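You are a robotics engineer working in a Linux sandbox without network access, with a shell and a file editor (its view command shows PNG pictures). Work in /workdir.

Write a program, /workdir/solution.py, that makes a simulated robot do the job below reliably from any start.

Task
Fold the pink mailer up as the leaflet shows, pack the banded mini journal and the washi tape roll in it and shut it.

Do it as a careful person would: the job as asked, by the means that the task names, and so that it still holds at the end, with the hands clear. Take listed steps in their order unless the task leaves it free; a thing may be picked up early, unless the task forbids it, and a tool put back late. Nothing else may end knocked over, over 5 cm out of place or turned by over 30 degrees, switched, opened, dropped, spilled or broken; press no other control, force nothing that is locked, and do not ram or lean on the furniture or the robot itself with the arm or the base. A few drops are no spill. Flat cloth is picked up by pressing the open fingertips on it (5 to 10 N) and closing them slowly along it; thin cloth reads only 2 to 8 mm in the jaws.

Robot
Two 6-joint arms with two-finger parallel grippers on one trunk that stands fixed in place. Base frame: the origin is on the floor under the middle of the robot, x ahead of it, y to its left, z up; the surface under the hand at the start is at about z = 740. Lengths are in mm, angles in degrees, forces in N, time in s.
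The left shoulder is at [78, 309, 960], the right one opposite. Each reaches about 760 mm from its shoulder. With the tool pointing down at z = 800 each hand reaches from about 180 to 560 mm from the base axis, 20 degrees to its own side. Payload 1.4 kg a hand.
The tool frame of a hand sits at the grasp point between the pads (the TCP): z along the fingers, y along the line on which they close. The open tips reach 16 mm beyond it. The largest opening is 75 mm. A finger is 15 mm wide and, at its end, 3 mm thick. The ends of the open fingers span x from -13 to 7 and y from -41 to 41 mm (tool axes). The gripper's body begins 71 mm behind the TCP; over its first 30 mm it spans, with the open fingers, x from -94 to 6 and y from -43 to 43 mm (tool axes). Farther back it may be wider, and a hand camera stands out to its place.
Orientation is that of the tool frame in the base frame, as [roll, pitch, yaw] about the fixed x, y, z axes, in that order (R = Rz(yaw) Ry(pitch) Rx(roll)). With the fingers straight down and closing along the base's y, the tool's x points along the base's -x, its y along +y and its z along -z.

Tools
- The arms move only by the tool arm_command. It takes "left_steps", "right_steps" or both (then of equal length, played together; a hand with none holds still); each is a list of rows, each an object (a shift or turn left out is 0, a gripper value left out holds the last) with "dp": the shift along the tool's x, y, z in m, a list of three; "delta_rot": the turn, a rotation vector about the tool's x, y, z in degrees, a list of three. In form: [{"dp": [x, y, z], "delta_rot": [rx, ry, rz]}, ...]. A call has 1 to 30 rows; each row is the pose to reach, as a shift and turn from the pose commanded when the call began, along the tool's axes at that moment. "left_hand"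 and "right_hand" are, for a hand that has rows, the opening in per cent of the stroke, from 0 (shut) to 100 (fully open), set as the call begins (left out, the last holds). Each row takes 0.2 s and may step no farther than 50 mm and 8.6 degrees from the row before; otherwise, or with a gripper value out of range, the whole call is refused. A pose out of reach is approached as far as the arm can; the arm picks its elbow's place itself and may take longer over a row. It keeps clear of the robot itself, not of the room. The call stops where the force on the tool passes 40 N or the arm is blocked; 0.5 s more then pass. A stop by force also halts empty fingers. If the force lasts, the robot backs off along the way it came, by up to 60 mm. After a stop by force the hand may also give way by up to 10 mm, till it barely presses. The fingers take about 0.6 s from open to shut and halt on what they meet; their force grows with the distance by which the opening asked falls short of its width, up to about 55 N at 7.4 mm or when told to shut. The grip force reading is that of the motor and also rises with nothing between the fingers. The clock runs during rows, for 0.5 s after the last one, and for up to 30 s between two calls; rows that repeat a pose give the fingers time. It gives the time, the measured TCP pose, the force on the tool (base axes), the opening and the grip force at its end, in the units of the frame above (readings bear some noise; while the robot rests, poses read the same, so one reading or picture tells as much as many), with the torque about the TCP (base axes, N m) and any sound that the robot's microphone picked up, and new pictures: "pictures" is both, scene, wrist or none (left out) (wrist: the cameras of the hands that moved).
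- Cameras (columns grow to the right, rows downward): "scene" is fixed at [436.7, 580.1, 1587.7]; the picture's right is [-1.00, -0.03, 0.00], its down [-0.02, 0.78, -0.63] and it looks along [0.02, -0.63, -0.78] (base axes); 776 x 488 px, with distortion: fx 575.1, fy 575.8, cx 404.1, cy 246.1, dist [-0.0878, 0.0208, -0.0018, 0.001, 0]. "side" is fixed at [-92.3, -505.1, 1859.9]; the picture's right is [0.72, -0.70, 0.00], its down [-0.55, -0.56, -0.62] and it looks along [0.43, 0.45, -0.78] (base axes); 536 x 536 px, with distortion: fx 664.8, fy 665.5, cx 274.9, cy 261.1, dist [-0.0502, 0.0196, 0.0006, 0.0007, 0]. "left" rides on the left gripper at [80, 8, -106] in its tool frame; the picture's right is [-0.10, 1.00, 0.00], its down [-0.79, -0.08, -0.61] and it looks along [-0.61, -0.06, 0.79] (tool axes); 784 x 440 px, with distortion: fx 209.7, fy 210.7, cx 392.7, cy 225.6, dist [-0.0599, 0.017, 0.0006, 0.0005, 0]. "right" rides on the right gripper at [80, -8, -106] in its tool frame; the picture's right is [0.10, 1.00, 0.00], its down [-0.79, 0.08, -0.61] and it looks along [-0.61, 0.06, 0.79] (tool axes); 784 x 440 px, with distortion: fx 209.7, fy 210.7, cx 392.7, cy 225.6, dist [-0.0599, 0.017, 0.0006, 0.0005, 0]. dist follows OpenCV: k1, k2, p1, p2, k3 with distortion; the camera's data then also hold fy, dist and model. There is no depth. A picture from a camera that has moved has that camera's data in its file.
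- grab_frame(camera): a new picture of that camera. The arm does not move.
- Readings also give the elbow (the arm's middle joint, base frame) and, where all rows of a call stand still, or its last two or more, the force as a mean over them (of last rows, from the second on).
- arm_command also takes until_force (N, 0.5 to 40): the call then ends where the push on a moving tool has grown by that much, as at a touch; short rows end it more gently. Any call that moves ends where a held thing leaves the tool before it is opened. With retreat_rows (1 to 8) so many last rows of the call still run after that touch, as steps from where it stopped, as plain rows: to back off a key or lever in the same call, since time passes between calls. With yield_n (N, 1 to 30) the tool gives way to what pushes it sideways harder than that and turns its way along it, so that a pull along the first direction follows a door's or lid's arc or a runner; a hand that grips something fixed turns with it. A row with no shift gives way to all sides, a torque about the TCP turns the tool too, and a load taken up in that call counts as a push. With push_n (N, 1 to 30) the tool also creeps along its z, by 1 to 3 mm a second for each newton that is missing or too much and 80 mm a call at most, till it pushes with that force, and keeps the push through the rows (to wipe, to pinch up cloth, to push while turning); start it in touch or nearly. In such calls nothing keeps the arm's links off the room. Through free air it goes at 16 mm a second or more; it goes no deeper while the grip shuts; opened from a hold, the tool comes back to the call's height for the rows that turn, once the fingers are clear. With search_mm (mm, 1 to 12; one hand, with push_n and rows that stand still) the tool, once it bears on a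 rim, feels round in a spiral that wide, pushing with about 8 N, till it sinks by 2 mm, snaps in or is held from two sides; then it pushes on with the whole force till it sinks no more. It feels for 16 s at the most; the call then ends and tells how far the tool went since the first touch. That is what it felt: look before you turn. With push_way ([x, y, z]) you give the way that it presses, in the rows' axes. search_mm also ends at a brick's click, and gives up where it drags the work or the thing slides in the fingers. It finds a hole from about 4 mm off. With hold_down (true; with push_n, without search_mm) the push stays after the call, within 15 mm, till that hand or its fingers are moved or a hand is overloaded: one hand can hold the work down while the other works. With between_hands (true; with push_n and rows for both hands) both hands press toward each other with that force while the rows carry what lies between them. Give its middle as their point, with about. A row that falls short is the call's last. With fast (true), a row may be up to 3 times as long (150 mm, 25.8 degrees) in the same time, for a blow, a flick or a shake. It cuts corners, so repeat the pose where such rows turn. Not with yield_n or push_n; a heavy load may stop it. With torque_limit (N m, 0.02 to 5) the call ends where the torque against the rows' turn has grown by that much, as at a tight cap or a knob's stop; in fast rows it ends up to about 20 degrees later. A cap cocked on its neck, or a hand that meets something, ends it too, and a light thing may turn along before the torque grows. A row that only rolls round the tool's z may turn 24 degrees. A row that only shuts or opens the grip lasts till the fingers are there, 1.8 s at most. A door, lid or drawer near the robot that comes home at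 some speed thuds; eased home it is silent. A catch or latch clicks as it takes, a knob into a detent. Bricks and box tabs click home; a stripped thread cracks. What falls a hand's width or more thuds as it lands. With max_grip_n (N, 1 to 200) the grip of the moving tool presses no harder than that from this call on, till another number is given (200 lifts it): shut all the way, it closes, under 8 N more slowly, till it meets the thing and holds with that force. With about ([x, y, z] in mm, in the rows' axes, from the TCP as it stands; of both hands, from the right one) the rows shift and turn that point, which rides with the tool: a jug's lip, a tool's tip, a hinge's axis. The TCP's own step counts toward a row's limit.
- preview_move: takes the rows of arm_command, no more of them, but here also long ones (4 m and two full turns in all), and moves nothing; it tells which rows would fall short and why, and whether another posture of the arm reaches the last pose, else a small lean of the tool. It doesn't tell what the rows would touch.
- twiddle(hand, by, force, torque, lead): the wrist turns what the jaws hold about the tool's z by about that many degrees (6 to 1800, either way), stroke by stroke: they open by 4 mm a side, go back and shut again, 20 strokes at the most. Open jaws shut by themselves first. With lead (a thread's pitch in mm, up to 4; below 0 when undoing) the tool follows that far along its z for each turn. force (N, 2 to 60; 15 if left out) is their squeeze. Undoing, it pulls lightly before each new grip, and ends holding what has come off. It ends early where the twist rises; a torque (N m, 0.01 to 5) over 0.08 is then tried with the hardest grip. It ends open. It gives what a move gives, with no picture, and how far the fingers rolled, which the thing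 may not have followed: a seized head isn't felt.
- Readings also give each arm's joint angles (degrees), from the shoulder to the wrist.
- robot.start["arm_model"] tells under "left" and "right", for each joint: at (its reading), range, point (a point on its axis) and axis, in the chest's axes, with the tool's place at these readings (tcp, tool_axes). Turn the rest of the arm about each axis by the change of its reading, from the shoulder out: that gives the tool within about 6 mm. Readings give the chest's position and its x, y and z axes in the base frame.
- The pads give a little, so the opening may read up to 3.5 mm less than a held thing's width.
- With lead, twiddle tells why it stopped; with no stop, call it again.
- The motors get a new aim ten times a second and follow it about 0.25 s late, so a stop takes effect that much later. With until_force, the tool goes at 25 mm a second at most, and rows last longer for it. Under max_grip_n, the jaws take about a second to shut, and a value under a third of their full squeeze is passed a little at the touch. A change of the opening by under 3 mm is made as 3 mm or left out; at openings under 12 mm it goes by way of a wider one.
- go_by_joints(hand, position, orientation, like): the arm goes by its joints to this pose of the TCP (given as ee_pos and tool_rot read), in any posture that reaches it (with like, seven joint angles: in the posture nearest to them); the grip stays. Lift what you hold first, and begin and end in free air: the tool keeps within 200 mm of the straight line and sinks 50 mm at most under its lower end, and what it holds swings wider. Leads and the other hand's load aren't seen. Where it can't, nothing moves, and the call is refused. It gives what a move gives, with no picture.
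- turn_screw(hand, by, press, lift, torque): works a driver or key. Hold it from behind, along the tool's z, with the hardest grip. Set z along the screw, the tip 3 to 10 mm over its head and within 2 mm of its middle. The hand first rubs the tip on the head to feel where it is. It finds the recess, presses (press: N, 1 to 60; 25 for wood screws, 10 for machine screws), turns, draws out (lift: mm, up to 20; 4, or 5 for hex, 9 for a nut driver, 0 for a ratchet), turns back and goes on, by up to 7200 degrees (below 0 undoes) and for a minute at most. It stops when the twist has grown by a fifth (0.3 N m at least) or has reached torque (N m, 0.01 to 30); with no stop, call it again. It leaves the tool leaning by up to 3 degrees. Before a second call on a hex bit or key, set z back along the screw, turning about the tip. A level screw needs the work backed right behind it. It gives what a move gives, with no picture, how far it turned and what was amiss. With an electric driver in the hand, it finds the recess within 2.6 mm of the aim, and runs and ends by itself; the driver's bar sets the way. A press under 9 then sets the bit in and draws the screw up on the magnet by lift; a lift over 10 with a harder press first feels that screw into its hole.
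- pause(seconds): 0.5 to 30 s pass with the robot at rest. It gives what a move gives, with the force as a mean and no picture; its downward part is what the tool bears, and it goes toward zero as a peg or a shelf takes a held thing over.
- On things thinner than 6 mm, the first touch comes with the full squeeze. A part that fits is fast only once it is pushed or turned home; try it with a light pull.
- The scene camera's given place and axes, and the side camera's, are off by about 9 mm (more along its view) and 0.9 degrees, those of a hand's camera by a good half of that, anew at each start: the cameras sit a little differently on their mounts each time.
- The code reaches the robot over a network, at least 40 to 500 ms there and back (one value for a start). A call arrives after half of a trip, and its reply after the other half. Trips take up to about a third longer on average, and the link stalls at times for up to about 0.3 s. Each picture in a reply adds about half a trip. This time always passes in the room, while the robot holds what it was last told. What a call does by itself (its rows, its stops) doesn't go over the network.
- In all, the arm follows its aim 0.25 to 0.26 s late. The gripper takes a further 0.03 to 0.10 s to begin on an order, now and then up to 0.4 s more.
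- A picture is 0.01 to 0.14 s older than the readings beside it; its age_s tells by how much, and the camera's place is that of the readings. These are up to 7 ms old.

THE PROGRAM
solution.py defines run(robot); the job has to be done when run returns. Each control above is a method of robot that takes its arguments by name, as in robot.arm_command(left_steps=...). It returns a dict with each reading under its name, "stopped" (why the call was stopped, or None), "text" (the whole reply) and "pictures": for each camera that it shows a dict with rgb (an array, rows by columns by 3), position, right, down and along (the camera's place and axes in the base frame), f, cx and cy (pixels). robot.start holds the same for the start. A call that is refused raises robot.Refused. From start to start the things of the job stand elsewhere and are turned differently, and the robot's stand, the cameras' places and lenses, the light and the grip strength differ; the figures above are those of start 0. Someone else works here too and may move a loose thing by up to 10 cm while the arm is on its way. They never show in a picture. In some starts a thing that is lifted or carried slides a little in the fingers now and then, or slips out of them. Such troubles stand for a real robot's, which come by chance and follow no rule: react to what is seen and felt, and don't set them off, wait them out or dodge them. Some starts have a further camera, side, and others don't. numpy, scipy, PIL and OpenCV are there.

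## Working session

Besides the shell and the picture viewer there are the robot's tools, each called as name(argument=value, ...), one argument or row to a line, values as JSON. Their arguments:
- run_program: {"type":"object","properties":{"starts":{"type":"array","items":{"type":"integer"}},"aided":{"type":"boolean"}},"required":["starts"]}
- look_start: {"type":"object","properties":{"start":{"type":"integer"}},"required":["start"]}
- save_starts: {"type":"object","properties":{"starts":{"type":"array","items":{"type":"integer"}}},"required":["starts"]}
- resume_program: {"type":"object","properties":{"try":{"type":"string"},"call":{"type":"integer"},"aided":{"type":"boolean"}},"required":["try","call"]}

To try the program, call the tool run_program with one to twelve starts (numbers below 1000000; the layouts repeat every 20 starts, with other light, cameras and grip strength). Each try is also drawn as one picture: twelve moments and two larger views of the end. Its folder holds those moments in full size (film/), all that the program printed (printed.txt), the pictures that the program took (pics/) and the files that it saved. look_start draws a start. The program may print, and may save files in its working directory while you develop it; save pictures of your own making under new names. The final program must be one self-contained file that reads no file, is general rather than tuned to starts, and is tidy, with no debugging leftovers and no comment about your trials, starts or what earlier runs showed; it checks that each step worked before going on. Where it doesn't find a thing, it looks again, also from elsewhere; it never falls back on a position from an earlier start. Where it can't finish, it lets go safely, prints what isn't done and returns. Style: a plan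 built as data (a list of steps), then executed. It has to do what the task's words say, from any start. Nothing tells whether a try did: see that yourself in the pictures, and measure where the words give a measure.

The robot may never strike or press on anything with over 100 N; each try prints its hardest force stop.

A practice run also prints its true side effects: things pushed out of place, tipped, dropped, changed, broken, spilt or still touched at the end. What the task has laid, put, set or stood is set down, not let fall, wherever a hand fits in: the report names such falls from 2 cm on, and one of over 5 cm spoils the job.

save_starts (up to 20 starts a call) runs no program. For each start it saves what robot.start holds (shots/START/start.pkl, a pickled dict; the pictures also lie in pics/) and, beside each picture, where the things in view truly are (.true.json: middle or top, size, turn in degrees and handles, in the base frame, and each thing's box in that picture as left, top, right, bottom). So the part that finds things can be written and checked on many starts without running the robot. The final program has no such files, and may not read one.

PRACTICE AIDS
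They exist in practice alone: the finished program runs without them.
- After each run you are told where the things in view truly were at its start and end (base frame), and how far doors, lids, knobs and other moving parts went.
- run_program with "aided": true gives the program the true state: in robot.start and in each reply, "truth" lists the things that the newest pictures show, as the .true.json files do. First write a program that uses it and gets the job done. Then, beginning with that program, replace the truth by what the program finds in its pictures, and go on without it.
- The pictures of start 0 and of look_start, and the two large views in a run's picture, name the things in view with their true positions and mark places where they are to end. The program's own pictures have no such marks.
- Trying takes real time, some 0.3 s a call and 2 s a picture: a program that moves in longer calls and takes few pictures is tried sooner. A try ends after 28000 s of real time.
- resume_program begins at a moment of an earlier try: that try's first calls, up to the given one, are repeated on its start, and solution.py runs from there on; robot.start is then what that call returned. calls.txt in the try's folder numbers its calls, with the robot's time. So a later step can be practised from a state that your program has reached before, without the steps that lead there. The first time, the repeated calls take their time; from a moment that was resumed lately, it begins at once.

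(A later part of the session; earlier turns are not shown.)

```bash
cd /workdir; cat src/a_core.py
```

```text
import re
from collections import Counter, namedtuple
from contextlib import suppress
from functools import cached_property
from itertools import product

import cv2
import numpy as np
from scipy.linalg import block_diag, expm
from scipy.spatial import cKDTree
from scipy.spatial.transform import Rotation

TABLE = 740.0
HANDS = ('left', 'right')
SIDE = {'left': -1, 'right': 1}
OTHER = {'left': 'right', 'right': 'left'}


class Trouble(Exception):
    """A step did not go as it should."""


def require(condition, complaint):
    if not condition:
        raise Trouble(complaint)


# ---------------------------------------------------------------- frames

def rot(x=0.0, y=0.0, z=0.0):
    """Rigid motion that turns by a rotation vector in degrees."""
    T = np.eye(4)
    T[:3, :3] = cv2.Rodrigues(np.radians([x, y, z]))[0]
    return T


def shift(x=0.0, y=0.0, z=0.0):
    T = np.eye(4)
    T[:3, 3] = x, y, z
    return T


def turn_of(T):
    return np.degrees(Rotation.from_matrix(T[..., :3, :3]).as_rotvec())


def nudged(T, step):
    """T shifted by step[:3] and turned about its own origin by step[3:], both along the outer axes."""
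    return shift(*(T[:3, 3] + step[:3])) @ rot(*step[3:]) @ shift(*-T[:3, 3]) @ T


def gap(A, B):
    """The step that nudges A onto B."""
    return np.r_[B[:3, 3] - A[:3, 3], turn_of(B[:3, :3] @ A[:3, :3].T)]


def apply(T, points):
    return np.asarray(points, float) @ T[:3, :3].T + T[:3, 3]


def on_table(x, y, yaw):
    return shift(x, y, TABLE) @ rot(z=yaw)


def place_of(T):
    return np.array([T[0, 3], T[1, 3], np.degrees(np.arctan2(T[1, 0], T[0, 0]))])


def sin(degrees):
    return np.sin(np.radians(degrees))


def cos(degrees):
    return np.cos(np.radians(degrees))


inv = np.linalg.inv


# ---------------------------------------------------------------- the arms

DOWN = np.diag([-1.0, 1, -1, 1])
JOINT_LOW = np.array([-148, -88, 2, -88, 2, -118.0])
JOINT_HIGH = np.array([173, 118, 175, 88, 178, 118.0])
JOINT_REST = np.array([0, 0, 90, 90, 90, 0.0])
STIFFNESS = np.array([80, 80, 80, 10, 10, 10.0]) * 1000
FLEX = np.array([0.05, 0.05, 0.05, 0.43, 0.6, 0.43]) / 1000
PIVOTS = np.array([[60, 0, 919.1], [80, 0, 960], [80, 0, 1224], [325, 0, 1284], [325, 0, 1210], [325, 0, 1210]])
TCP_AT_REST = np.array([281, 0, 1043.7])
WRIST = np.array([-44, 0, -166.3])
TIP = np.array([7.0, 0, 16])
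BEAM = np.array([[-100, -400, 800], [172, 400, 895]])
SHOULDER = np.array([70, 300, 945])
STROKE = 75.0


def forward(hand, q):
    """Tool pose at joint angles q, with each joint's pivot and axis."""
    s = -SIDE[hand]
    axes = np.array([[0, 0, -s], [0, 1, 0], [0, 1, 0], [0, 1, 0], [s, 0, 0], [0, 0, s]], float)
    T, pivots, turned = np.eye(4), [], []
    for pivot, axis, angle in zip(PIVOTS + [0, 300 * s, 0], axes, q - JOINT_REST):
        pivots.append(apply(T, pivot))
        turned.append(T[:3, :3] @ axis)
        T = T @ shift(*pivot) @ rot(*axis * angle) @ shift(*-pivot)
    return T @ shift(*TCP_AT_REST + [0, 300 * s, 0]) @ DOWN, np.array(pivots), np.array(turned)


def inverse(hand, T):
    """Joint angles for tool poses T, and the reach that the arm has to spare there."""
    s = -SIDE[hand]
    R = T[..., :3, :3]
    wrist = T[..., :3, 3] + R @ WRIST - [60, 300 * s, 960]
    swing = np.arctan2(wrist[..., 1], wrist[..., 0])
    c, n = np.cos(swing)[..., None], np.sin(swing)[..., None]
    Q = R @ DOWN[:3, :3]
    out, across = c * Q[..., 0, :] + n * Q[..., 1, :], c * Q[..., 1, :] - n * Q[..., 0, :]
    pitch = np.arctan2(out[..., 2], Q[..., 2, 2])
    x = np.hypot(wrist[..., 0], wrist[..., 1]) - 20 + 74 * np.sin(pitch)
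    z = wrist[..., 2] + 74 * np.cos(pitch)
    upper, fore, span = 264, np.hypot(245, 60), np.hypot(x, z)
    bend = np.arccos(np.clip((span ** 2 - upper ** 2 - fore ** 2) / (2 * upper * fore), -1, 1))
    shoulder = np.arctan2(x, z) - np.arctan2(fore * np.sin(bend), upper + fore * np.cos(bend))
    elbow = bend + np.arctan2(60, 245)
    q = [-s * swing, shoulder, elbow, pitch - shoulder - elbow + np.pi,
         np.pi / 2 - s * np.arcsin(np.clip(across[..., 2], -1, 1)), s * np.arctan2(across[..., 0], across[..., 1])]
    return np.degrees(np.stack(q, -1)), upper + fore - span


def joint_torques(hand, q, push):
    """The torques in N mm with which the joints exert the wrench push, and those that the arm's weight puts on them."""
    T, pivots, axes = forward(hand, q)
    weights = ((12, pivots[1:3].mean(0), 2), (8.3, pivots[2:4].mean(0), 3), (8, pivots[4], 4), (6, apply(T, [-44, 0, -90]), 6))
    moments = sum(np.cross(at - pivots, [0, 0, -weight]) * (np.arange(6) < joints)[:, None] for weight, at, joints in weights)
    return np.sum(axes * (np.cross(T[:3, 3] - pivots, push[:3]) + push[3:]), 1), np.sum(axes * moments, 1)


def digging(hand, T, way):
    """By how much friction presses a fingertip that slides along way into the table, for each newton of it."""
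    T, pivots, axes = forward(hand, inverse(hand, T)[0])
    speeds = np.cross(axes, apply(T, TIP) - pivots)
    give = speeds[:, 2] / STIFFNESS @ speeds
    return give @ way / give[2]


def hand_shape(width):
    """The gripper, its camera and the wrist as balls (x, y, z, radius) in the tool frame."""
    balls = []
    for z, back, thick in ((14, -2, 3), (7, -11, 4), (0, -20, 5), (-11, -35, 8), (-22, -50, 12), (-33, -98, 15), (-48, -98, 20)):
        r = thick / 2
        for x in np.linspace(back + r, 7 - r, 2 + int((7 - back) / 12)):
            balls += [(x, s * (width / 2 + r), z - r + 2, r) for s in (-1, 1)]
    balls += [(x, y, -86, 16) for x in np.linspace(-80, -8, 4) for y in np.linspace(-29, 29, 4)]
    balls += [(x, 0, -120, 8) for x in (5, 20, 35, 50, 65)]
    return np.array(balls + [(86, 0, -118, 19), (-44, 0, -125, 34), (-44, 0, -166, 42)])


BULK = hand_shape(STROKE)[-24:]


def arm_shape(hand, q, width):
    T, pivots, axes = forward(hand, q)
    balls = hand_shape(width)
    balls[:, :3] = apply(T, balls[:, :3])
    motor = [np.r_[pivots[4] + axes[4] * -SIDE[hand] * k, 36] for k in (35, 65)]
    span = pivots[3] - pivots[2]
    knee = pivots[2] + 0.27 * span + 0.18 * np.cross(span, axes[2])
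    forearm = np.c_[np.vstack([np.linspace(pivots[3], knee, 5), (knee + pivots[2]) / 2]), [38, 38, 38, 40, 46, 48]]
    return np.vstack([balls, motor, forearm])


def off_block(points, block):
    """How far points lie outside a block between two corners; below zero inside it."""
    beyond = np.maximum(block[0] - points, points - block[1])
    return np.linalg.norm(np.maximum(beyond, 0), axis=-1) + np.minimum(beyond.max(-1), 0)


def off_trunk(points):
    """How far points lie from the beam that bears the arms, and from the shoulders."""
    x, y, z = np.moveaxis(points, -1, 0)
    return np.minimum(off_block(points, BEAM), np.linalg.norm(np.stack([x, np.abs(y), z], -1) - SHOULDER, axis=-1) - 65)


def bulk(poses):
    """The balls of the gripper's body, the camera and the wrist at these poses: their places and radii."""
    return np.einsum('...ij,kj->...ki', poses[..., :3, :3], BULK[:, :3]) + poses[..., None, :3, 3], BULK[:, 3]


def leeways(hand, poses):
    """How easily an arm takes each of these poses, in degrees or the like; below zero it can't."""
    poses = np.asarray(poses)
    (q, spare), (points, radii) = inverse(hand, poses), bulk(poses)
    return np.min([(q - JOINT_LOW).min(-1), (JOINT_HIGH - q).min(-1), spare / 2, (off_trunk(points) - radii).min(-1) / 3], 0)


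def leeway(hand, poses):
    return leeways(hand, poses).min()


class Arm:
    """What is known of one arm: its calibration, its last command and its last readings."""

    def __init__(self, hand, reply):
        self.hand = hand
        self.calibrate(np.zeros(18))
        self.lag = np.zeros(6)
        self.read(reply)
        self.forget()

    def calibrate(self, errors):
        """errors: of the arm's foot, of its joints' zeros and of its camera's mount, six of each."""
        foot = shift(*PIVOTS[0] - [0, 300 * SIDE[self.hand], 0])
        self.errors, self.zero = errors, errors[6:12]
        self.foot, self.mount = nudged(foot, errors[:6]) @ inv(foot), nudged(np.eye(4), errors[12:])

    def read(self, reply):
        self.reading = shift(*reply[self.hand + '_ee_pos'])
        self.reading[:3, :3] = Rotation.from_euler('xyz', reply[self.hand + '_tool_rot'], degrees=True).as_matrix()
        self.q = inverse(self.hand, self.reading)[0]
        self.width = reply[self.hand + '_width']
        self.force = np.array(reply[self.hand + '_contact_force'])

    def forget(self):
        """Take the place where the arm stands as its command."""
        self.push, self.agreed = np.zeros(6), False
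        self.command, self.aim = self.reading.copy(), self.pose

    def bend(self, q, push):
        exerted, weight = joint_torques(self.hand, q, push)
        return self.zero + FLEX * (weight - exerted)

    def place(self, q, push=np.zeros(6)):
        """Where the tool truly is when the joints read q."""
        return self.foot @ forward(self.hand, q + self.bend(q, push))[0]

    def joints(self, T, push=np.zeros(6)):
        """What the joints read when the tool truly is at T."""
        q = inverse(self.hand, inv(self.foot) @ T)[0]
        return q - self.bend(q, push)

    @property
    def pose(self):
        return self.place(self.q, self.push)

    @property
    def miss(self):
        """How far the fingertips are from where they are aimed."""
        return np.linalg.norm(apply(self.pose, TIP) - apply(self.aim, TIP))

    def pushed(self, force):
        """The waypoint where the tool is aimed, with force added to its push."""
        return self.aim, self.push + pushing(self.aim, force)[1]

    def order(self, aim, push):
        """The command under which the soft joints hold the tool at aim while it exerts the wrench push."""
        q = self.joints(aim, push)
        q = q + np.degrees(joint_torques(self.hand, q, push)[0] / STIFFNESS) + self.lag
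        return forward(self.hand, np.clip(q, JOINT_LOW, JOINT_HIGH))[0]


def pushing(T, force, at=TIP):
    """A waypoint where the tool exerts force (base axes) at its point at."""
    force = np.asarray(force, float)
    return T, np.r_[force, np.cross(T[:3, :3] @ at, force)]


class Rig:
    """Moves the two arms in true base coordinates."""

    def __init__(self, robot):
        self.robot = robot
        self.reply = robot.start
        self.clicks = 0
        self.arms = {hand: Arm(hand, robot.start) for hand in HANDS}

    def __getitem__(self, hand):
        return self.arms[hand]

    def take(self, reply):
        self.reply = reply
        self.clicks += sum(line.count('click') for line in reply['text'].splitlines() if line.startswith('heard'))
        for arm in self.arms.values():
            arm.read(reply)

    def wait(self, seconds):
        self.take(self.robot.pause(seconds=seconds))

    def rows(self, paths, speed, spin):
        """Cut the paths, which have equally many waypoints, into rows (command, aim, push) that keep time."""
        rows = {hand: [(self[hand].command, self[hand].aim, self[hand].push)] for hand in paths}
        for points in zip(*paths.values()):
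            legs, count = {}, 1
            for hand, point in zip(paths, points):
                command, aim, push = rows[hand][-1]
                goal, wrench = point if isinstance(point, tuple) else (point, np.zeros(6))
                step, pace = gap(aim, goal), gap(command, self[hand].order(goal, wrench))
                count = max(np.linalg.norm(step[:3]) / (0.2 * speed), np.linalg.norm(step[3:]) / (0.2 * spin),
                            np.linalg.norm(pace[:3]) / min(40, 8 + 0.2 * speed), np.linalg.norm(pace[3:]) / 7, count)
                legs[hand] = aim, step, push, wrench, gap(self[hand].order(aim, push), command)
            for k in np.linspace(0, 1, int(np.ceil(count)) + 1)[1:]:
                for hand, (aim, step, push, wrench, slack) in legs.items():
                    T, w = nudged(aim, step * k), push + (wrench - push) * k
                    rows[hand].append((nudged(self[hand].order(T, w), slack * (1 - k)), T, w))
        return {hand: part[1:] for hand, part in rows.items()}

    def move(self, paths, speed=100, spin=30, dwell=0, width=None, **options):
        """Follow waypoints {hand: [pose or pushing(...)]} in straight lines; True if nothing stopped the arms."""
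        longest = max(map(len, paths.values()))
        rows = self.rows({hand: path + path[-1:] * (longest - len(path)) for hand, path in paths.items()}, speed, spin)
        count = max(map(len, rows.values()))
        for hand, part in rows.items():
            rows[hand] = part + part[-1:] * dwell
            if width is not None:
                options[hand + '_hand'] = float(np.clip(width / STROKE * 100, 0, 100))
        for first in range(0, count + dwell, 30):
            for hand, part in rows.items():
                steps = [inv(self[hand].command) @ row[0] for row in part[first:first + 30]]
                options[hand + '_steps'] = [{'dp': (D[:3, 3] / 1000).tolist(), 'delta_rot': turn_of(D).tolist()} for D in steps]
            self.take(self.robot.arm_command(**options))
            for hand, part in rows.items():
                self[hand].command, self[hand].aim, self[hand].push = part[first:first + 30][-1]
                TRACE.append((hand, self.robot.n, [inverse(hand, r[0])[0] for r in part[first:first + 30]], self[hand].q, self[hand].push, self[hand].miss, self[hand].lag.copy(), self.reply['stopped']))  #dev
            why = self.reply['stopped']
            if why or 'out of reach' in self.reply['text']:
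                self.recover(rows)
                if why and 'left the tool' in why:
                    done = min(first + int(re.search(r'row (\d+)', why + ' row 1').group(1)), count + dwell) - 1
                    return self.move({hand: [row[1:] for row in part[done:]] for hand, part in rows.items()}, speed, spin)
                return False
        return True

    def recover(self, moved):
        """After a stop all commands lapse: a hand that stood pressing presses again."""
        lapsed = [arm for arm in self.arms.values() if self.reply['stopped'] or arm.hand in moved]
        pressing = {arm.hand: [(arm.aim, arm.push)] for arm in lapsed if arm.hand not in moved and arm.push.any()}
        for arm in lapsed:
            self.agree(arm.hand)
        if pressing:
            self.move(pressing, speed=60)

    def agree(self, hand):
        """Command the pose where the arm stands in full, so that the robot counts later steps from the same pose."""
        arm = self[hand]
        arm.forget()
        with suppress(self.robot.Refused):
            turn = Rotation.from_matrix(arm.command[:3, :3]).as_euler('xyz', degrees=True)
            self.take(self.robot.go_by_joints(hand=hand, position=arm.command[:3, 3].tolist(), orientation=turn.tolist(), like=self.reply[hand + '_joint angles']))
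            arm.agreed = True
        print('  agreed', hand, arm.agreed, gap(arm.command, arm.reading), self.reply['stopped'])  #dev

    def learn_lag(self, hand, gain=0.8):
        arm = self[hand]
        miss = arm.joints(arm.aim, arm.push) - arm.q
        arm.lag = np.clip(arm.lag + gain * miss, -5, 5)
        return arm.miss

    def settle(self, hand, within=1.5):
        """In free air, bring the fingertips to where they are aimed."""
        for _ in range(3):
            if self.learn_lag(hand) < within:
                return
            self.move({hand: [self[hand].aim]})
        self[hand].miss > 4 and print('  settle miss %.0f' % self[hand].miss)  #dev
        require(self[hand].miss < 10, 'the %s hand is caught on something' % hand)

    def clearance(self, hand, path, things, width=None):
        """At each of the joint angles in path, the room that the arm has from things, the table, the beam and the other arm."""
        other = self[OTHER[hand]]
        far, room = arm_shape(other.hand, inverse(other.hand, other.pose)[0], other.width), []
        for q in path:
            balls = arm_shape(hand, q, self[hand].width if width is None else width)
            at, radius = balls[:, :3], balls[:, 3]
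            between = np.linalg.norm(at[:, None] - far[:, :3], axis=2) - far[:, 3] - 15
            room.append(np.min([things(at), at[:, 2] - TABLE - 5, off_trunk(at), between.min(1)] - radius, 1))
        return np.array(room)

    def route(self, hand, goal, things, width):
        """Joint angles along a way to goal that keeps clear, or at least as clear as its ends are."""
        start, out = self[hand].aim, -SIDE[hand]
        ends = [inverse(hand, T)[0] for T in (start, goal)]
        first, last = self.clearance(hand, ends, things, width) - 2

        def detours(T):
            moves = [(0, 0, 0), (0, 0, 35), -45 * T[:3, 2], (0, 30 * out, 10), (0, 65 * out, 12), (0, 50 * out, 35), (0, 0, 80),
                     (0, 90 * out, 60), (30, 0, 140), (-50, 60 * out, 120), (20, 140 * out, 120), (0, 60 * out, 220)]
            return [(np.abs(m).sum(), inverse(hand, shift(*m) @ T)[0]) for m in moves if not any(m) or leeway(hand, [shift(*m) @ T]) > 0]

        best = None
        for (_, a), (_, b) in sorted(product(detours(start), detours(goal)), key=lambda pair: pair[0][0] + pair[1][0]):
            knots = ends[0], a, b, ends[1]
            path = [q for p, r in zip(knots, knots[1:]) for q in np.linspace(p, r, 1 + int(np.ceil(np.abs(r - p).max() / 3)))[1:]]
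            path = path or ends[1:]
            gone = np.cumsum(np.abs(np.diff([ends[0]] + path, axis=0)).max(1))[:, None]
            wanted = np.minimum(18, np.minimum(first + gone / 2, last + (gone[-1] - gone) / 2))
            lack = (wanted - self.clearance(hand, path, things, width)).max()
            if best is None or lack < best[0]:
                best = lack, path
            if lack <= 0:
                break
        (best[0] > 0 or min(*first, *last) < 0) and print('  route lack %.0f' % best[0], first + 2, last + 2)  #dev
        return best[1]

    def travel(self, hand, goal, things, width=None):
        """Take a hand through free air to the pose goal; things gives the room round points."""
        require(leeway(hand, [goal]) > -4, 'the %s hand cannot reach its place' % hand)
        if not self[hand].agreed:
            self.agree(hand)
        poses, path = [forward(hand, q)[0] for q in self.route(hand, goal, things, width)], [self[hand].aim]
        for T, following in zip(poses, poses[1:]):
            step = gap(path[-1], following)
            if np.linalg.norm(step[:3]) > 38 or np.linalg.norm(step[3:]) > 7:
                path.append(T)
        require(self.move({hand: path[1:] + poses[-1:]}, speed=200, spin=36, width=width), 'the %s arm was stopped on its way' % hand)
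        self.learn_lag(hand)
```

```bash
cd /workdir; sed -n 1,430p src/d_skills.py
```

```text
# ---------------------------------------------------------------- handling the card

WALL = 57.9
SCOOP_PLACE, SCOOP_PIN = (350, 130, -112), (10, -10, 110, 35, 15)


def flap_grip(side, lean=18, ahead=25, depth=20):
    """A grip on a side's inner wall, ahead of its middle, with the camera to the front."""
    return side + ' inner', tip_at((SIDE[side] * ahead, 56.9 - depth, 0), upright(0, lean, SIDE[side]))


def ear_grip(side, wall, lean, height=32, depth=20):
    """A grip on an ear, from its free end, with the camera toward the wall's foot."""
    top = SIDE[side] * (1 if wall == 'front' else -1)
    return '%s %s ear' % (side, wall), tip_at((top * height, 48 - depth, 0), upright(0, -lean, -top))


def on_lid(name, along, lid, flap=0):
    """A point on the outside of the lid or its tuck flap at these angles, in the mailer's frame."""
    return apply(Mailer(shift()).folded({'back': 90, 'lid': lid, 'flap': flap}).panel(name), (15, along, -FACE))


LID_GRIP = 'lid', tip_at((-55, 78, 0), upright(0, -32, 1))
FRONT_GRIP = 'front', tip_at((40, 35, 0), upright(0, 8, 1))
TUCK_GRIP = 'flap', tip_at((35, 32, 0), upright(0, 40, 1))


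# How far each ear is swept and at what height; then, at three angles, the hand's heading, lean and spin.
EAR_SWEEPS = {
    'right back ear': (146, 12, (20, 115, 165), (95, 40, 30), (42, 42, 42), (-97, -80, -85)),
    'right front ear': (137, 12, (20, 115, 165), (78, 80, 105), (44, 42, 35), (0, -35, -75)),
    'left back ear': (146, 30, (0, 75, 145), (103, 50, 26), (32, 44, 47), (-102, -78, -78)),
    'left front ear': (142, 30, (0, 75, 145), (1, 29, 73), (20, 48, 57), (-91, -33, -45))}

WING_SWEEPS = {'right': ((98, 59, 62), (62, 42, 52), (-115, -122, -128)), 'left': ((102, 62, 46), (37, 45, 48), (-101, -116, -113))}


class FlapEdge:
    """Tool poses at the free edge of a side flap that lies flat, about the two creases at its top."""
    RADIUS, JAWS = 60.4, 44

    def __init__(self, frame, side):
        self.side, self.frame = SIDE[side], Mailer(frame).hinge(side + ' inner') @ shift(y=-3.5)

    def pad(self, width=JAWS):
        return TIP - [0, self.side * width / 2, 0]

    def finger(self, point, force, slope, width):
        turn = rot(z=-self.side * np.interp(slope, [55, 75], [0, 12])) @ upright(slope, 18, self.side)
        return pushing(self.frame @ tip_at(point, turn, self.pad(width)[1]), self.frame[:3, :3] @ force, self.pad(width))

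    def beside(self, out, up, thrust=0, press=0):
        """The outer pad on the table beside the edge, or so far from there."""
        return self.finger((25 * self.side, self.RADIUS + out, up - 2.5), (0, -thrust, -press), 83, self.JAWS)

    def bearing(self, angle, slope, sunk, thrust, width=JAWS):
        """The outer pad bearing the edge, which is raised by angle and has slid up the pad by sunk."""
        spring = 1.2 + 130 * np.radians(min(angle, 11 + 0.45 * angle)) / self.RADIUS
        force = polar(0, spring if thrust else 1, angle + 90) - polar(0, thrust, angle)
        return self.finger(polar(25 * self.side, self.RADIUS, angle) - polar(0, sunk, slope), force, slope, width)

    def under(self, pose):
        return np.hypot(*apply(inv(self.frame) @ pose, self.pad())[1:]) < self.RADIUS - 7


class SideFlap:
    """Tool poses at a side flap, given in its cross-section: outward and upward from the foot of its outer wall."""

    def __init__(self, box, side):
        self.side, self.frame = SIDE[side], box.hinge(side + ' outer')

    def jaws(self, tip, slope, width, force=(0, 0), ahead=None, pinch=0):
        """The inner fingertip at tip, the fingers rising from it at slope; with pinch, that tip bears on the
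        inner wall's foot and the other finger on the outer wall's top."""
        pad = TIP + [0, self.side * width / 2, 0]
        turn = upright(slope, np.interp(slope, [25, 50], [10, 31]), self.side)
        ahead = ahead or np.interp(tip[1], [10, 45], [16, 27])
        T, push = pushing(self.frame @ tip_at((self.side * ahead, *tip), turn, pad[1]), self.frame[:3, :3] @ (0, *force), pad)
        return T, push + np.r_[0, 0, 0, self.frame[:3, 0] * 45 * pinch]

    def astride(self, outer, top, inner, inside, outside, force=0, aside=0):
        """A fingertip on the inner wall and one on the outer, so far from their top, with the creases at these angles."""
        knee = polar(0, WALL, outer) + polar(0, 6.9, outer + top)
        a = (knee + polar(0, inside, outer + top + inner) + polar(0, 1.5, outer + top + inner - 90))[1:]
        span = (polar(0, WALL - outside, outer) + polar(0, 1.5, outer - 90))[1:] - a
        width = np.linalg.norm(span)
        return self.jaws(a + (aside, 0), 90 + np.degrees(np.arctan2(*span[::-1])), width, polar(0, force, outer + 90)[1:]), width


# An item's faces and width; the turns at which it is gripped, how far askew, how far behind its middle and how hard;
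# its place across the floor; and the colour that it shows there, over at least so many square mm.
Item = namedtuple('Item', 'faces width turns skews offset squeeze place colour area')
ITEMS = {'tape': Item(['tape'], 42, range(0, 360, 15), [0], 5, 10, 32, sky_blue, 70),
         'journal': Item(['cover', 'back cover'], 53, (0, 180), range(-24, 25, 6), 23, 35, -26, plain, 1600)}

# For a wall: the stances on the way to its ear, the lean and skew of the bite, the stance of the twist and those after it.
TWISTS = {'back': ([(360, 220, -98, 35)], 20, 18, (357, 130, -98, 5, -7, 86), [(360, 220, -98, 35)]),
          'front': ([(378, 222, -80, 0, 0, 15), (376, 225, -62, -33)], 40, 8, (340, 115, -101, 20, 5, 115), [(375, 205, -90, 0, 0, 30), (375, 205, -90)])}


class Job(Bench):
    def insist(self, hand, way, within=2):
        """Press on till the fingertips are as far along way as they are aimed."""
        arm = self.rig[hand]
        for _ in range(8):
            if (apply(arm.aim, TIP) - apply(arm.pose, TIP)) @ way < within:
                return
            self.go(hand, arm.pushed(way))

    def scoop_merit(self):
        """A function that tells how easily the left flap is scooped up where the mailer has these frames."""
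        frame = on_table(*SCOOP_PLACE)
        edge, (name, grip) = FlapEdge(frame, 'left'), flap_grip('left')
        broken = Mailer(frame).folded({'left top': 94, 'left inner': 6}).panel(name) @ grip
        pin = frame @ tip_at((*SCOOP_PIN[:2], CARD), leaning('right', *SCOOP_PIN[2:4]))
        keys = {'left': [edge.beside(0, 0, 11, 4), edge.bearing(26, 72, 2, 8), edge.bearing(36, 48, 12, 4), pushing(broken, apply(rot(z=SCOOP_PLACE[2]), (10, 0, -4)))],
                'right': [pushing(pin, down(SCOOP_PIN[4]))]}
        keys = {hand: inv(frame) @ [self.rig[hand].order(*key) for key in rows] for hand, rows in keys.items()}
        return lambda frames: np.min([leeways(hand, frames[:, None] @ commands).min(1) for hand, commands in keys.items()], 0)

    def line_up(self):
        """Push the flat mailer to where its left flap can be scooped up."""
        pusher = Pusher(self.eyes.views(), self.room, self.scoop_merit())
        for count in range(12):
            self.look()
            worth = pusher.worth(self.level()[None])[0]
            attainable, push = (worth, None) if worth > 9 else pusher.first_push(self.level(), 12, SCOOP_PLACE)
            print('  worth %.0f of %.0f' % (worth, attainable), place_of(self.box.frame))  #dev
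            if worth > max(3.3, attainable - 3 - count / 2):
                return
            require(attainable > 3.3, 'there is no room to push the mailer within reach')
            self.push(*push)
        raise Trouble('the mailer did not come within reach')

    def push(self, way, strides, eases):
        """Land a fingertip beside an edge of the flat mailer and slide it over the table, trailing if it can."""
        def merit(choice):
            (hand, turn), ease = choice
            ends = self.level() @ PUSH_MOTION[way, [0, strides]]
            dig = max(digging(hand, tip_at(apply(F, PUSH_POINT[way]), turn), F[:3, :3] @ PUSH_WAY[way]) for F in ends)
            return min(ease, 14) - 14 * abs(dig + 0.35)

        (hand, turn), _ = max((choice for choice in zip(PUSH_TURNS, eases) if choice[1] > 6), key=merit)

        def finger(stride, out=0, up=0, press=0, thrust=0):
            frame = self.level() @ PUSH_MOTION[way, stride]
            heading = frame[:3, :3] @ PUSH_WAY[way]
            return pushing(tip_at(apply(frame, PUSH_POINT[way]) - out * heading + (0, 0, up), turn), thrust * heading + down(press))

        self.park(OTHER[hand], 400)
        before = self.level()
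        self.reach(hand, max((finger(0, 12, up)[0] for up in (40, 28, 18)), key=lambda T: min(3, leeway(hand, [T]))), 0)
        self.look(hand)
        if np.linalg.norm(gap(before, self.level())) > 12:
            return
        self.go(hand, finger(0, 12, 10), speed=60)
        self.rig.settle(hand)
        self.go(hand, finger(0, 12), finger(0, 12, 0, 4), speed=14)
        if self.go(hand, *[finger(stride, 0, 0, 4, 3) for stride in range(strides + 1)], speed=40):
            self.rig.learn_lag(hand, 0.6)
            self.go(hand, finger(strides, 0, 0, 2, 3), speed=25)
        self.rig[hand].lag *= 0.3
        T, back = self.rig[hand].pose, finger(strides, 4)[0][:3, 3] - finger(strides)[0][:3, 3]
        self.go(hand, shift(*back + (0, 0, 4)) @ T, shift(*3 * back + (0, 0, 50)) @ T, speed=60)
        self.box = Mailer(self.level() @ PUSH_MOTION[way, strides], self.box.angles)
        print('  pushed', hand, PUSH_POINT[way], strides, 'to', place_of(self.box.frame))  #dev

    def eased(self, box):
        """The mailer moved aside by as little as lets the hands that hold it follow."""
        def merit(step):
            commands = {hand: self.rig[hand].order(shift(*step) @ box.panel(name) @ grip, np.zeros(6)) for hand, (name, grip) in self.grips.items()}
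            return min(3, *[leeway(hand, [T]) for hand, T in commands.items()]) - np.linalg.norm(step) / 12

        if merit((0, 0)) == 3:
            return box
        step = max(product(range(-12, 31, 6), range(-16, 17, 8)), key=merit)
        print('  eased', step, round(merit((0, 0)), 1), round(merit(step), 1))  #dev
        return Mailer(shift(*step) @ box.frame, box.angles)

    def bring(self, *goals, press=0, speed=110, spin=30):
        """Take the mailer through these states with the hands that hold it."""
        paths = {hand: [] for hand in self.grips}
        for goal in goals:
            ends = [gap(self.box.panel(name) @ grip, goal.panel(name) @ grip) for name, grip in self.grips.values()]
            count = 1 + int(max(max(np.linalg.norm(step[:3]) / 40, np.linalg.norm(step[3:]) / 11) for step in ends))
            for state in [self.box.toward(goal, share) for share in np.linspace(0, 1, count + 1)[1:]]:
                self.box = self.eased(state)
                for hand, (name, grip) in self.grips.items():
                    paths[hand].append(pushing(self.box.panel(name) @ grip, down(press)))
        if not self.rig.move(paths, speed=speed, spin=spin):
            name, grip = self.grips['left']
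            self.box = Mailer(self.rig['left'].pose @ inv(self.box.panel(name) @ grip) @ self.box.frame, self.box.angles)
            raise Trouble('an arm was stopped with the mailer in its hand')
        self.check_grips()

    def check_grips(self):
        for hand in self.grips:
            require(self.rig[hand].width > 1, 'the card slipped out of the %s hand' % hand)

    def bite(self, hand, name, grip, width, skew=0, run_up=45):
        """Come in along a panel, or askew to it, and close the jaws on it."""
        def poses():
            bitten = self.box.folded({name: self.box.angles[name] + skew})
            T = bitten.panel(name) @ grip
            return bitten, T, shift(*self.box.panel(name)[:3, 2] * -37 * sin(skew)) @ T

        self.approach(hand, lambda: back_off(poses()[2], run_up), width)
        bitten, T, opened = poses()
        self.go(hand, back_off(opened, run_up))
        self.rig.settle(hand)
        self.go(hand, opened, speed=50)
        self.peek('in', hand)  #dev
        self.go(hand, opened, T, width=0, max_grip_n=200, dwell=3, speed=40)
        self.box, self.grips[hand] = bitten, (name, grip)
        self.peek('bitten', hand)  #dev
        require(self.rig[hand].width > 1, 'the %s hand missed the %s' % (hand, name))

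    def let_go(self, hand):
        T, (width, distance) = self.rig[hand].aim, (40, 70) if self.grips[hand][0] == 'lid' else (30, 45)
        self.go(hand, T, T, back_off(T, distance), width=width, speed=70)
        del self.grips[hand]

    def pin(self, hand, point, turn, force, brace=(0, 0)):
        """Hold the mailer down with the shut fingers."""
        def pose(height):
            return self.level() @ shift(z=height) @ tip_at(point, turn)

        self.approach(hand, lambda: back_off(pose(45), 38), 0)
        self.go(hand, pose(45), pose(10), speed=70)
        self.rig.settle(hand, 1.5)
        self.go(hand, pose(-2), self.bearing_down(hand, pose(0), force, brace), speed=14)
        self.pins.add(hand)
        self.peek('pinned', hand)  #dev

    def bearing_down(self, hand, T, force, brace=(0, 0)):
        """A waypoint that presses down; far out, where the arm is soft, it leans outward a little."""
        outward = T[:3, 3] - [60, -300 * SIDE[hand], T[2, 3]]
        for slant in np.arange(0, 0.21, 0.04):
            push = self.level()[:3, :3] @ (*brace, -force) + outward / np.linalg.norm(outward) * slant * force
            trail = np.linalg.norm(gap(T, self.rig[hand].order(*pushing(T, push)))[:3])
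            if trail < TRAIL:
                break
        return pushing(T, push * min(1, TRAIL / trail))

    def unpin(self, hand):
        T = self.rig[hand].aim
        self.go(hand, shift(z=3) @ T, back_off(shift(z=25) @ T, 45), speed=70)
        self.pins.discard(hand)

    def pin_floor(self, hand, x, y, heading, lean=35, force=17):
        self.pin(hand, (x, y, CARD), leaning(hand, heading, lean), force, (-3 * SIDE[hand], 0))

    def pin_wall(self, hand):
        """Hold the mailer down with one fingertip on top of a side wall; the other, against the wall's outside, keeps it there."""
        def jaws(out, up):
            return SideFlap(Mailer(self.level()), hand).jaws((out - 5.2, WALL + FACE + up), 42, 10, ahead=5)[0]

        self.approach(hand, lambda: back_off(jaws(12, 30), 38), 10)
        self.go(hand, jaws(12, 30), jaws(9, 3.5), speed=70)
        self.rig.settle(hand, 1)
        self.pins.add(hand)
        for waypoints in ([jaws(-2.5, 3.5), pushing(jaws(-2.5, -1), down(4))], [self.bearing_down(hand, jaws(-1, 0), 15, (-2.5 * SIDE[hand], 0))]):
            self.go(hand, *waypoints, speed=14)
            self.peek('pinned', hand)  #dev
            require(self.rig[hand].pose[2, 3] > jaws(0, -6)[2, 3], 'the %s fingers slid off the wall' % hand)

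    def lift_edge(self, hand, thrust, rows):
        """Land a pad beside a side flap, bear against its edge and go on through rows of bearings. Gives the lag in free air."""
        edge = FlapEdge(self.level(), hand)
        self.go(hand, edge.beside(6, 10), speed=50)
        self.rig.settle(hand, 1)
        free = self.rig[hand].lag.copy()
        self.go(hand, edge.beside(6, -1), edge.beside(6, 0, 0, 4), edge.beside(0, 0, thrust / 2.5, 4), edge.beside(0, 0, thrust, 4), speed=14)
        for bearings in rows:
            self.go(hand, *[edge.bearing(*bearing) for bearing in bearings], speed=45)
            self.peek('scoop', hand, all=[hand + ' outer', hand + ' top', hand + ' inner'])  #dev
            self.rig.learn_lag(hand, 0.5)
        return free

    def scoop(self, hand):
        """Take hold of a flat side flap: bend its edge up till it stays off the table, then slide a pad in under it."""
        arm = self.rig[hand]
        self.approach(hand, lambda: FlapEdge(self.level(), hand).beside(6, 37)[0], FlapEdge.JAWS)
        for attempt in range(6):
            edge = FlapEdge(self.level(), hand)
            if attempt % 2:
                free = self.lift_edge(hand, 4, [[(9, 80, 4, 4), (18, 70, 7, 3), (26, 58, 10, 3)], [(36, 48, 14, 2)]])
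                if edge.under(arm.pose):
                    break
            else:
                free = self.lift_edge(hand, 11, [[(9, 83, 2, 8), (18, 80, 2, 8), (26, 80, 2, 8)], [(42, 78, 2, 7)], [(42 + 4 * attempt, 78, 2, 7)]])
            arm.lag = free
            self.go(hand, edge.beside(12, 32), speed=50)
            self.look(hand)
        else:
            raise Trouble('the %s flap did not lift' % hand)
        for row in ((44, 48, 20, 2), (50, 52, 22, 0)):
            self.go(hand, edge.bearing(*row), speed=50)
            self.rig.learn_lag(hand, 0.6)
        self.go(hand, edge.bearing(50, 52, 22, 0, 22), width=22)
        self.box = self.box.folded({hand + ' top': 26, hand + ' inner': 26})
        name, grip = self.grips[hand] = flap_grip(hand)
        self.go(hand, self.box.panel(name) @ grip, width=0, max_grip_n=200, dwell=3)
        arm.lag = free
        self.peek('bitten', hand)  #dev
        require(arm.width > 1, 'the %s hand missed the flap' % hand)

    def lead_flap(self, hand, *rows, speed=50):
        """Lead the side flap in the hand through rows of its three angles, a thrust along its outer wall and a lift."""
        name, grip = self.grips[hand]
        path = []
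        for outer, top, inner, thrust, lift in rows:
            self.box = self.box.folded({hand + ' outer': outer, hand + ' top': top, hand + ' inner': inner})
            T = self.box.panel(name) @ grip
            force = self.box.panel(hand + ' outer')[:3, :3] @ (0, -thrust, lift)
            path.append(pushing(T, force, apply(inv(T), self.box.panel(name)[:3, 3])))
        require(self.go(hand, *path, speed=speed), 'the %s arm was stopped at the side flap' % hand)

    def break_top(self, hand):
        """Of the two creases at a side wall's top, make the outer one give way: the thrust adds to its load."""
        def stays_down(press, *rows):
            self.lead_flap(hand, *[(0, *row, -press) for row in rows], speed=45)
            self.peek('break %d' % rows[-1][0], hand)  #dev
            return (apply(self.rig[hand].pose, TIP) - apply(self.rig[hand].aim, TIP))[2] < 10

        stages = [(26, 24, 0)], [(30, 24, 6), (40, 22, 10)], [(52, 18, 10), (64, 14, 10)], [(76, 11, 10), (88, 8, 10), (94, 6, 10)]
        require(any(all(stays_down(press, *rows) for rows in stages) for press in (4, 7, 10)), 'the %s outer wall rose from the table' % hand)
        self.rig.wait(10)
        self.peek('top', hand)  #dev
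        self.lead_flap(hand, (0, 82, 8, 0, -1), (0, 52, 6, 0, 0))

    def lift_wall(self, hand):
        """Lift a side's outer wall by its flap, so that a finger fits under it."""
        self.lead_flap(hand, (2, 60, 8, 0, 1), (12, 60, 8, 0, 4), (26, 55, 8, 0, 4), (44, 45, 6, 0, 3))
        self.peek('lifted', hand)  #dev
        self.lead_flap(hand, (24, 46, 9, 0, 0))
        self.let_go(hand)

    def stand_wall(self, hand):
        """Push a side's outer wall upright with the shut fingers."""
        def finger(angle, force=0, aside=0):
            tip = (polar(0, np.interp(angle, [30, 75], [47, 43]), angle) + polar(0, 5, angle - 90))[1:] + (aside, 0)
            return SideFlap(self.box, hand).jaws(tip, np.interp(angle, [20, 90], [28, 55]), 0, polar(0, force, angle + 90)[1:], 12)

        start = self.box.angles[hand + ' outer'] - 3
        self.reach(hand, back_off(finger(start, aside=25)[0], 30), 0)
        self.go(hand, finger(start, aside=25), speed=60)
        self.rig.settle(hand)
        free = self.rig[hand].lag.copy()
        for rows in (((start, 0), (30, 3), (45, 4), (60, 4)), ((75, 3), (89, 3))):
            self.go(hand, *[finger(max(angle, start), force) for angle, force in rows], speed=50)
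            self.rig.learn_lag(hand, 0.4)
        for _ in range(3):
            self.go(hand, finger(89, 3), dwell=2)
            self.rig.learn_lag(hand, 0.7)
        self.rig.wait(8)
        self.peek('stood', hand)  #dev
        self.rig[hand].lag = free
        self.go(hand, finger(70), finger(50), finger(40, aside=25), speed=60)
        self.box = self.box.folded({hand + ' outer': 51})

    def poke_ear(self, hand, wall):
        """Sweep an ear round its upright crease with the shut fingers."""
        s, t, name = SIDE[hand], 1 if wall == 'back' else -1, '%s %s ear' % (hand, wall)
        goal, height, angles, *turns = EAR_SWEEPS[name]
        arm = self.rig[hand]

        def finger(angle, radius=33, force=0):
            C = self.box.hinge(name)
            point = apply(C, polar(-s * t * height, radius, angle) - polar(0, 5, angle + 90))
            point[2] = max(point[2], TABLE + 12)
            turn = rot(z=place_of(self.box.frame)[2]) @ leaning(hand, *[np.interp(angle, angles, row) for row in turns])
            return pushing(self.swung(hand, tip_at(point, turn) @ shift(x=4)), C[:3, :3] @ polar(0, force, angle + 90))

        self.approach(hand, lambda: self.swung(hand, back_off(finger(-30, 45)[0], 25)), 0)
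        self.go(hand, finger(-30, 45), speed=60)
        self.rig.settle(hand, 2)
        free = arm.lag.copy()
        for angle in (0, 20, 40, 60, 85, 110, goal - 10, goal):
            self.go(hand, finger(angle, force=1.5), speed=60)
            self.peek('ear %d' % angle, hand, 'scene side' if 'side' in self.eyes.fixed else 'scene', all=[wall, name])  #dev
            self.rig.learn_lag(hand, 0.6)
        self.rig.wait(15)
        arm.lag = free
        self.go(hand, *[finger(a) for a in (120, 100, 85, 65)], finger(50, 45), back_off(finger(45, 55)[0], 40), speed=70)
        self.box = self.box.folded({name: 82})

    def take_lid(self, hand):
        """Take the lid by its corner, and draw the back wall upright by it."""
        name, grip = LID_GRIP
        straight = self.box.folded({'back': 88, 'lid': 0})
        T = straight.panel(name) @ grip
        opened = shift(*apply(self.box.panel(name) @ grip, TIP - [0, 0, 30]) - apply(T, TIP - [0, 0, 30])) @ T
        self.reach(hand, back_off(opened, 60), 62)
        self.rig.settle(hand, 2)
        self.go(hand, opened, speed=60)
        self.go(hand, opened, pushing(T, down(2)), width=0, max_grip_n=200, dwell=3, speed=60)
        require(self.rig[hand].width > 1, 'the left hand missed the lid')
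        self.box, self.grips[hand] = straight, LID_GRIP
        self.look()

    def steady_back(self, hand, *place):
        """Hold the back wall upright, and the mailer down, by the lid."""
        self.take_lid(hand)
        self.bring(self.stand(self.box.folded({'back': 89, 'lid': 9}), *place), press=-1, speed=60)
        self.bring(self.box, press=7)

    def right_front(self):
        """Push the front wall upright; it stays close to that."""
        def finger(angle, force=0, off=4):
            P = self.box.folded({'front': angle}).panel('front')
            turn = rot(z=place_of(self.box.frame)[2]) @ leaning('right', 45, 25, 50)
            return pushing(tip_at(apply(P, (-45, 45, -off)), turn), P[:3, 2] * force)

        start = self.box.angles['front']
        self.reach('right', finger(start, off=20)[0], 0)
        self.rig.settle('right', 2)
        self.go('right', finger(85, 0.5), finger(96, 0.5), speed=25, dwell=2)
        self.peek('front', 'right')  #dev
        self.go('right', finger(start, off=20), speed=20)
        self.box = self.box.folded({'front': 85})

    def roll_wall(self, hand):
        """With a finger on either side, roll a side's inner wall over the ears and squeeze it till its tab is in the slot."""
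        flap, arm, clicks = SideFlap(self.box, hand), self.rig[hand], self.rig.clicks
        slant = sum(self.box.angles[hand + part] for part in (' outer', ' top', ' inner'))
        (ready, _), width = flap.astride(55, 70, 14, 42, 20, aside=45 + 1.6 * max(0, 105 - slant))
        self.reach(hand, back_off(ready, 35), width)
```

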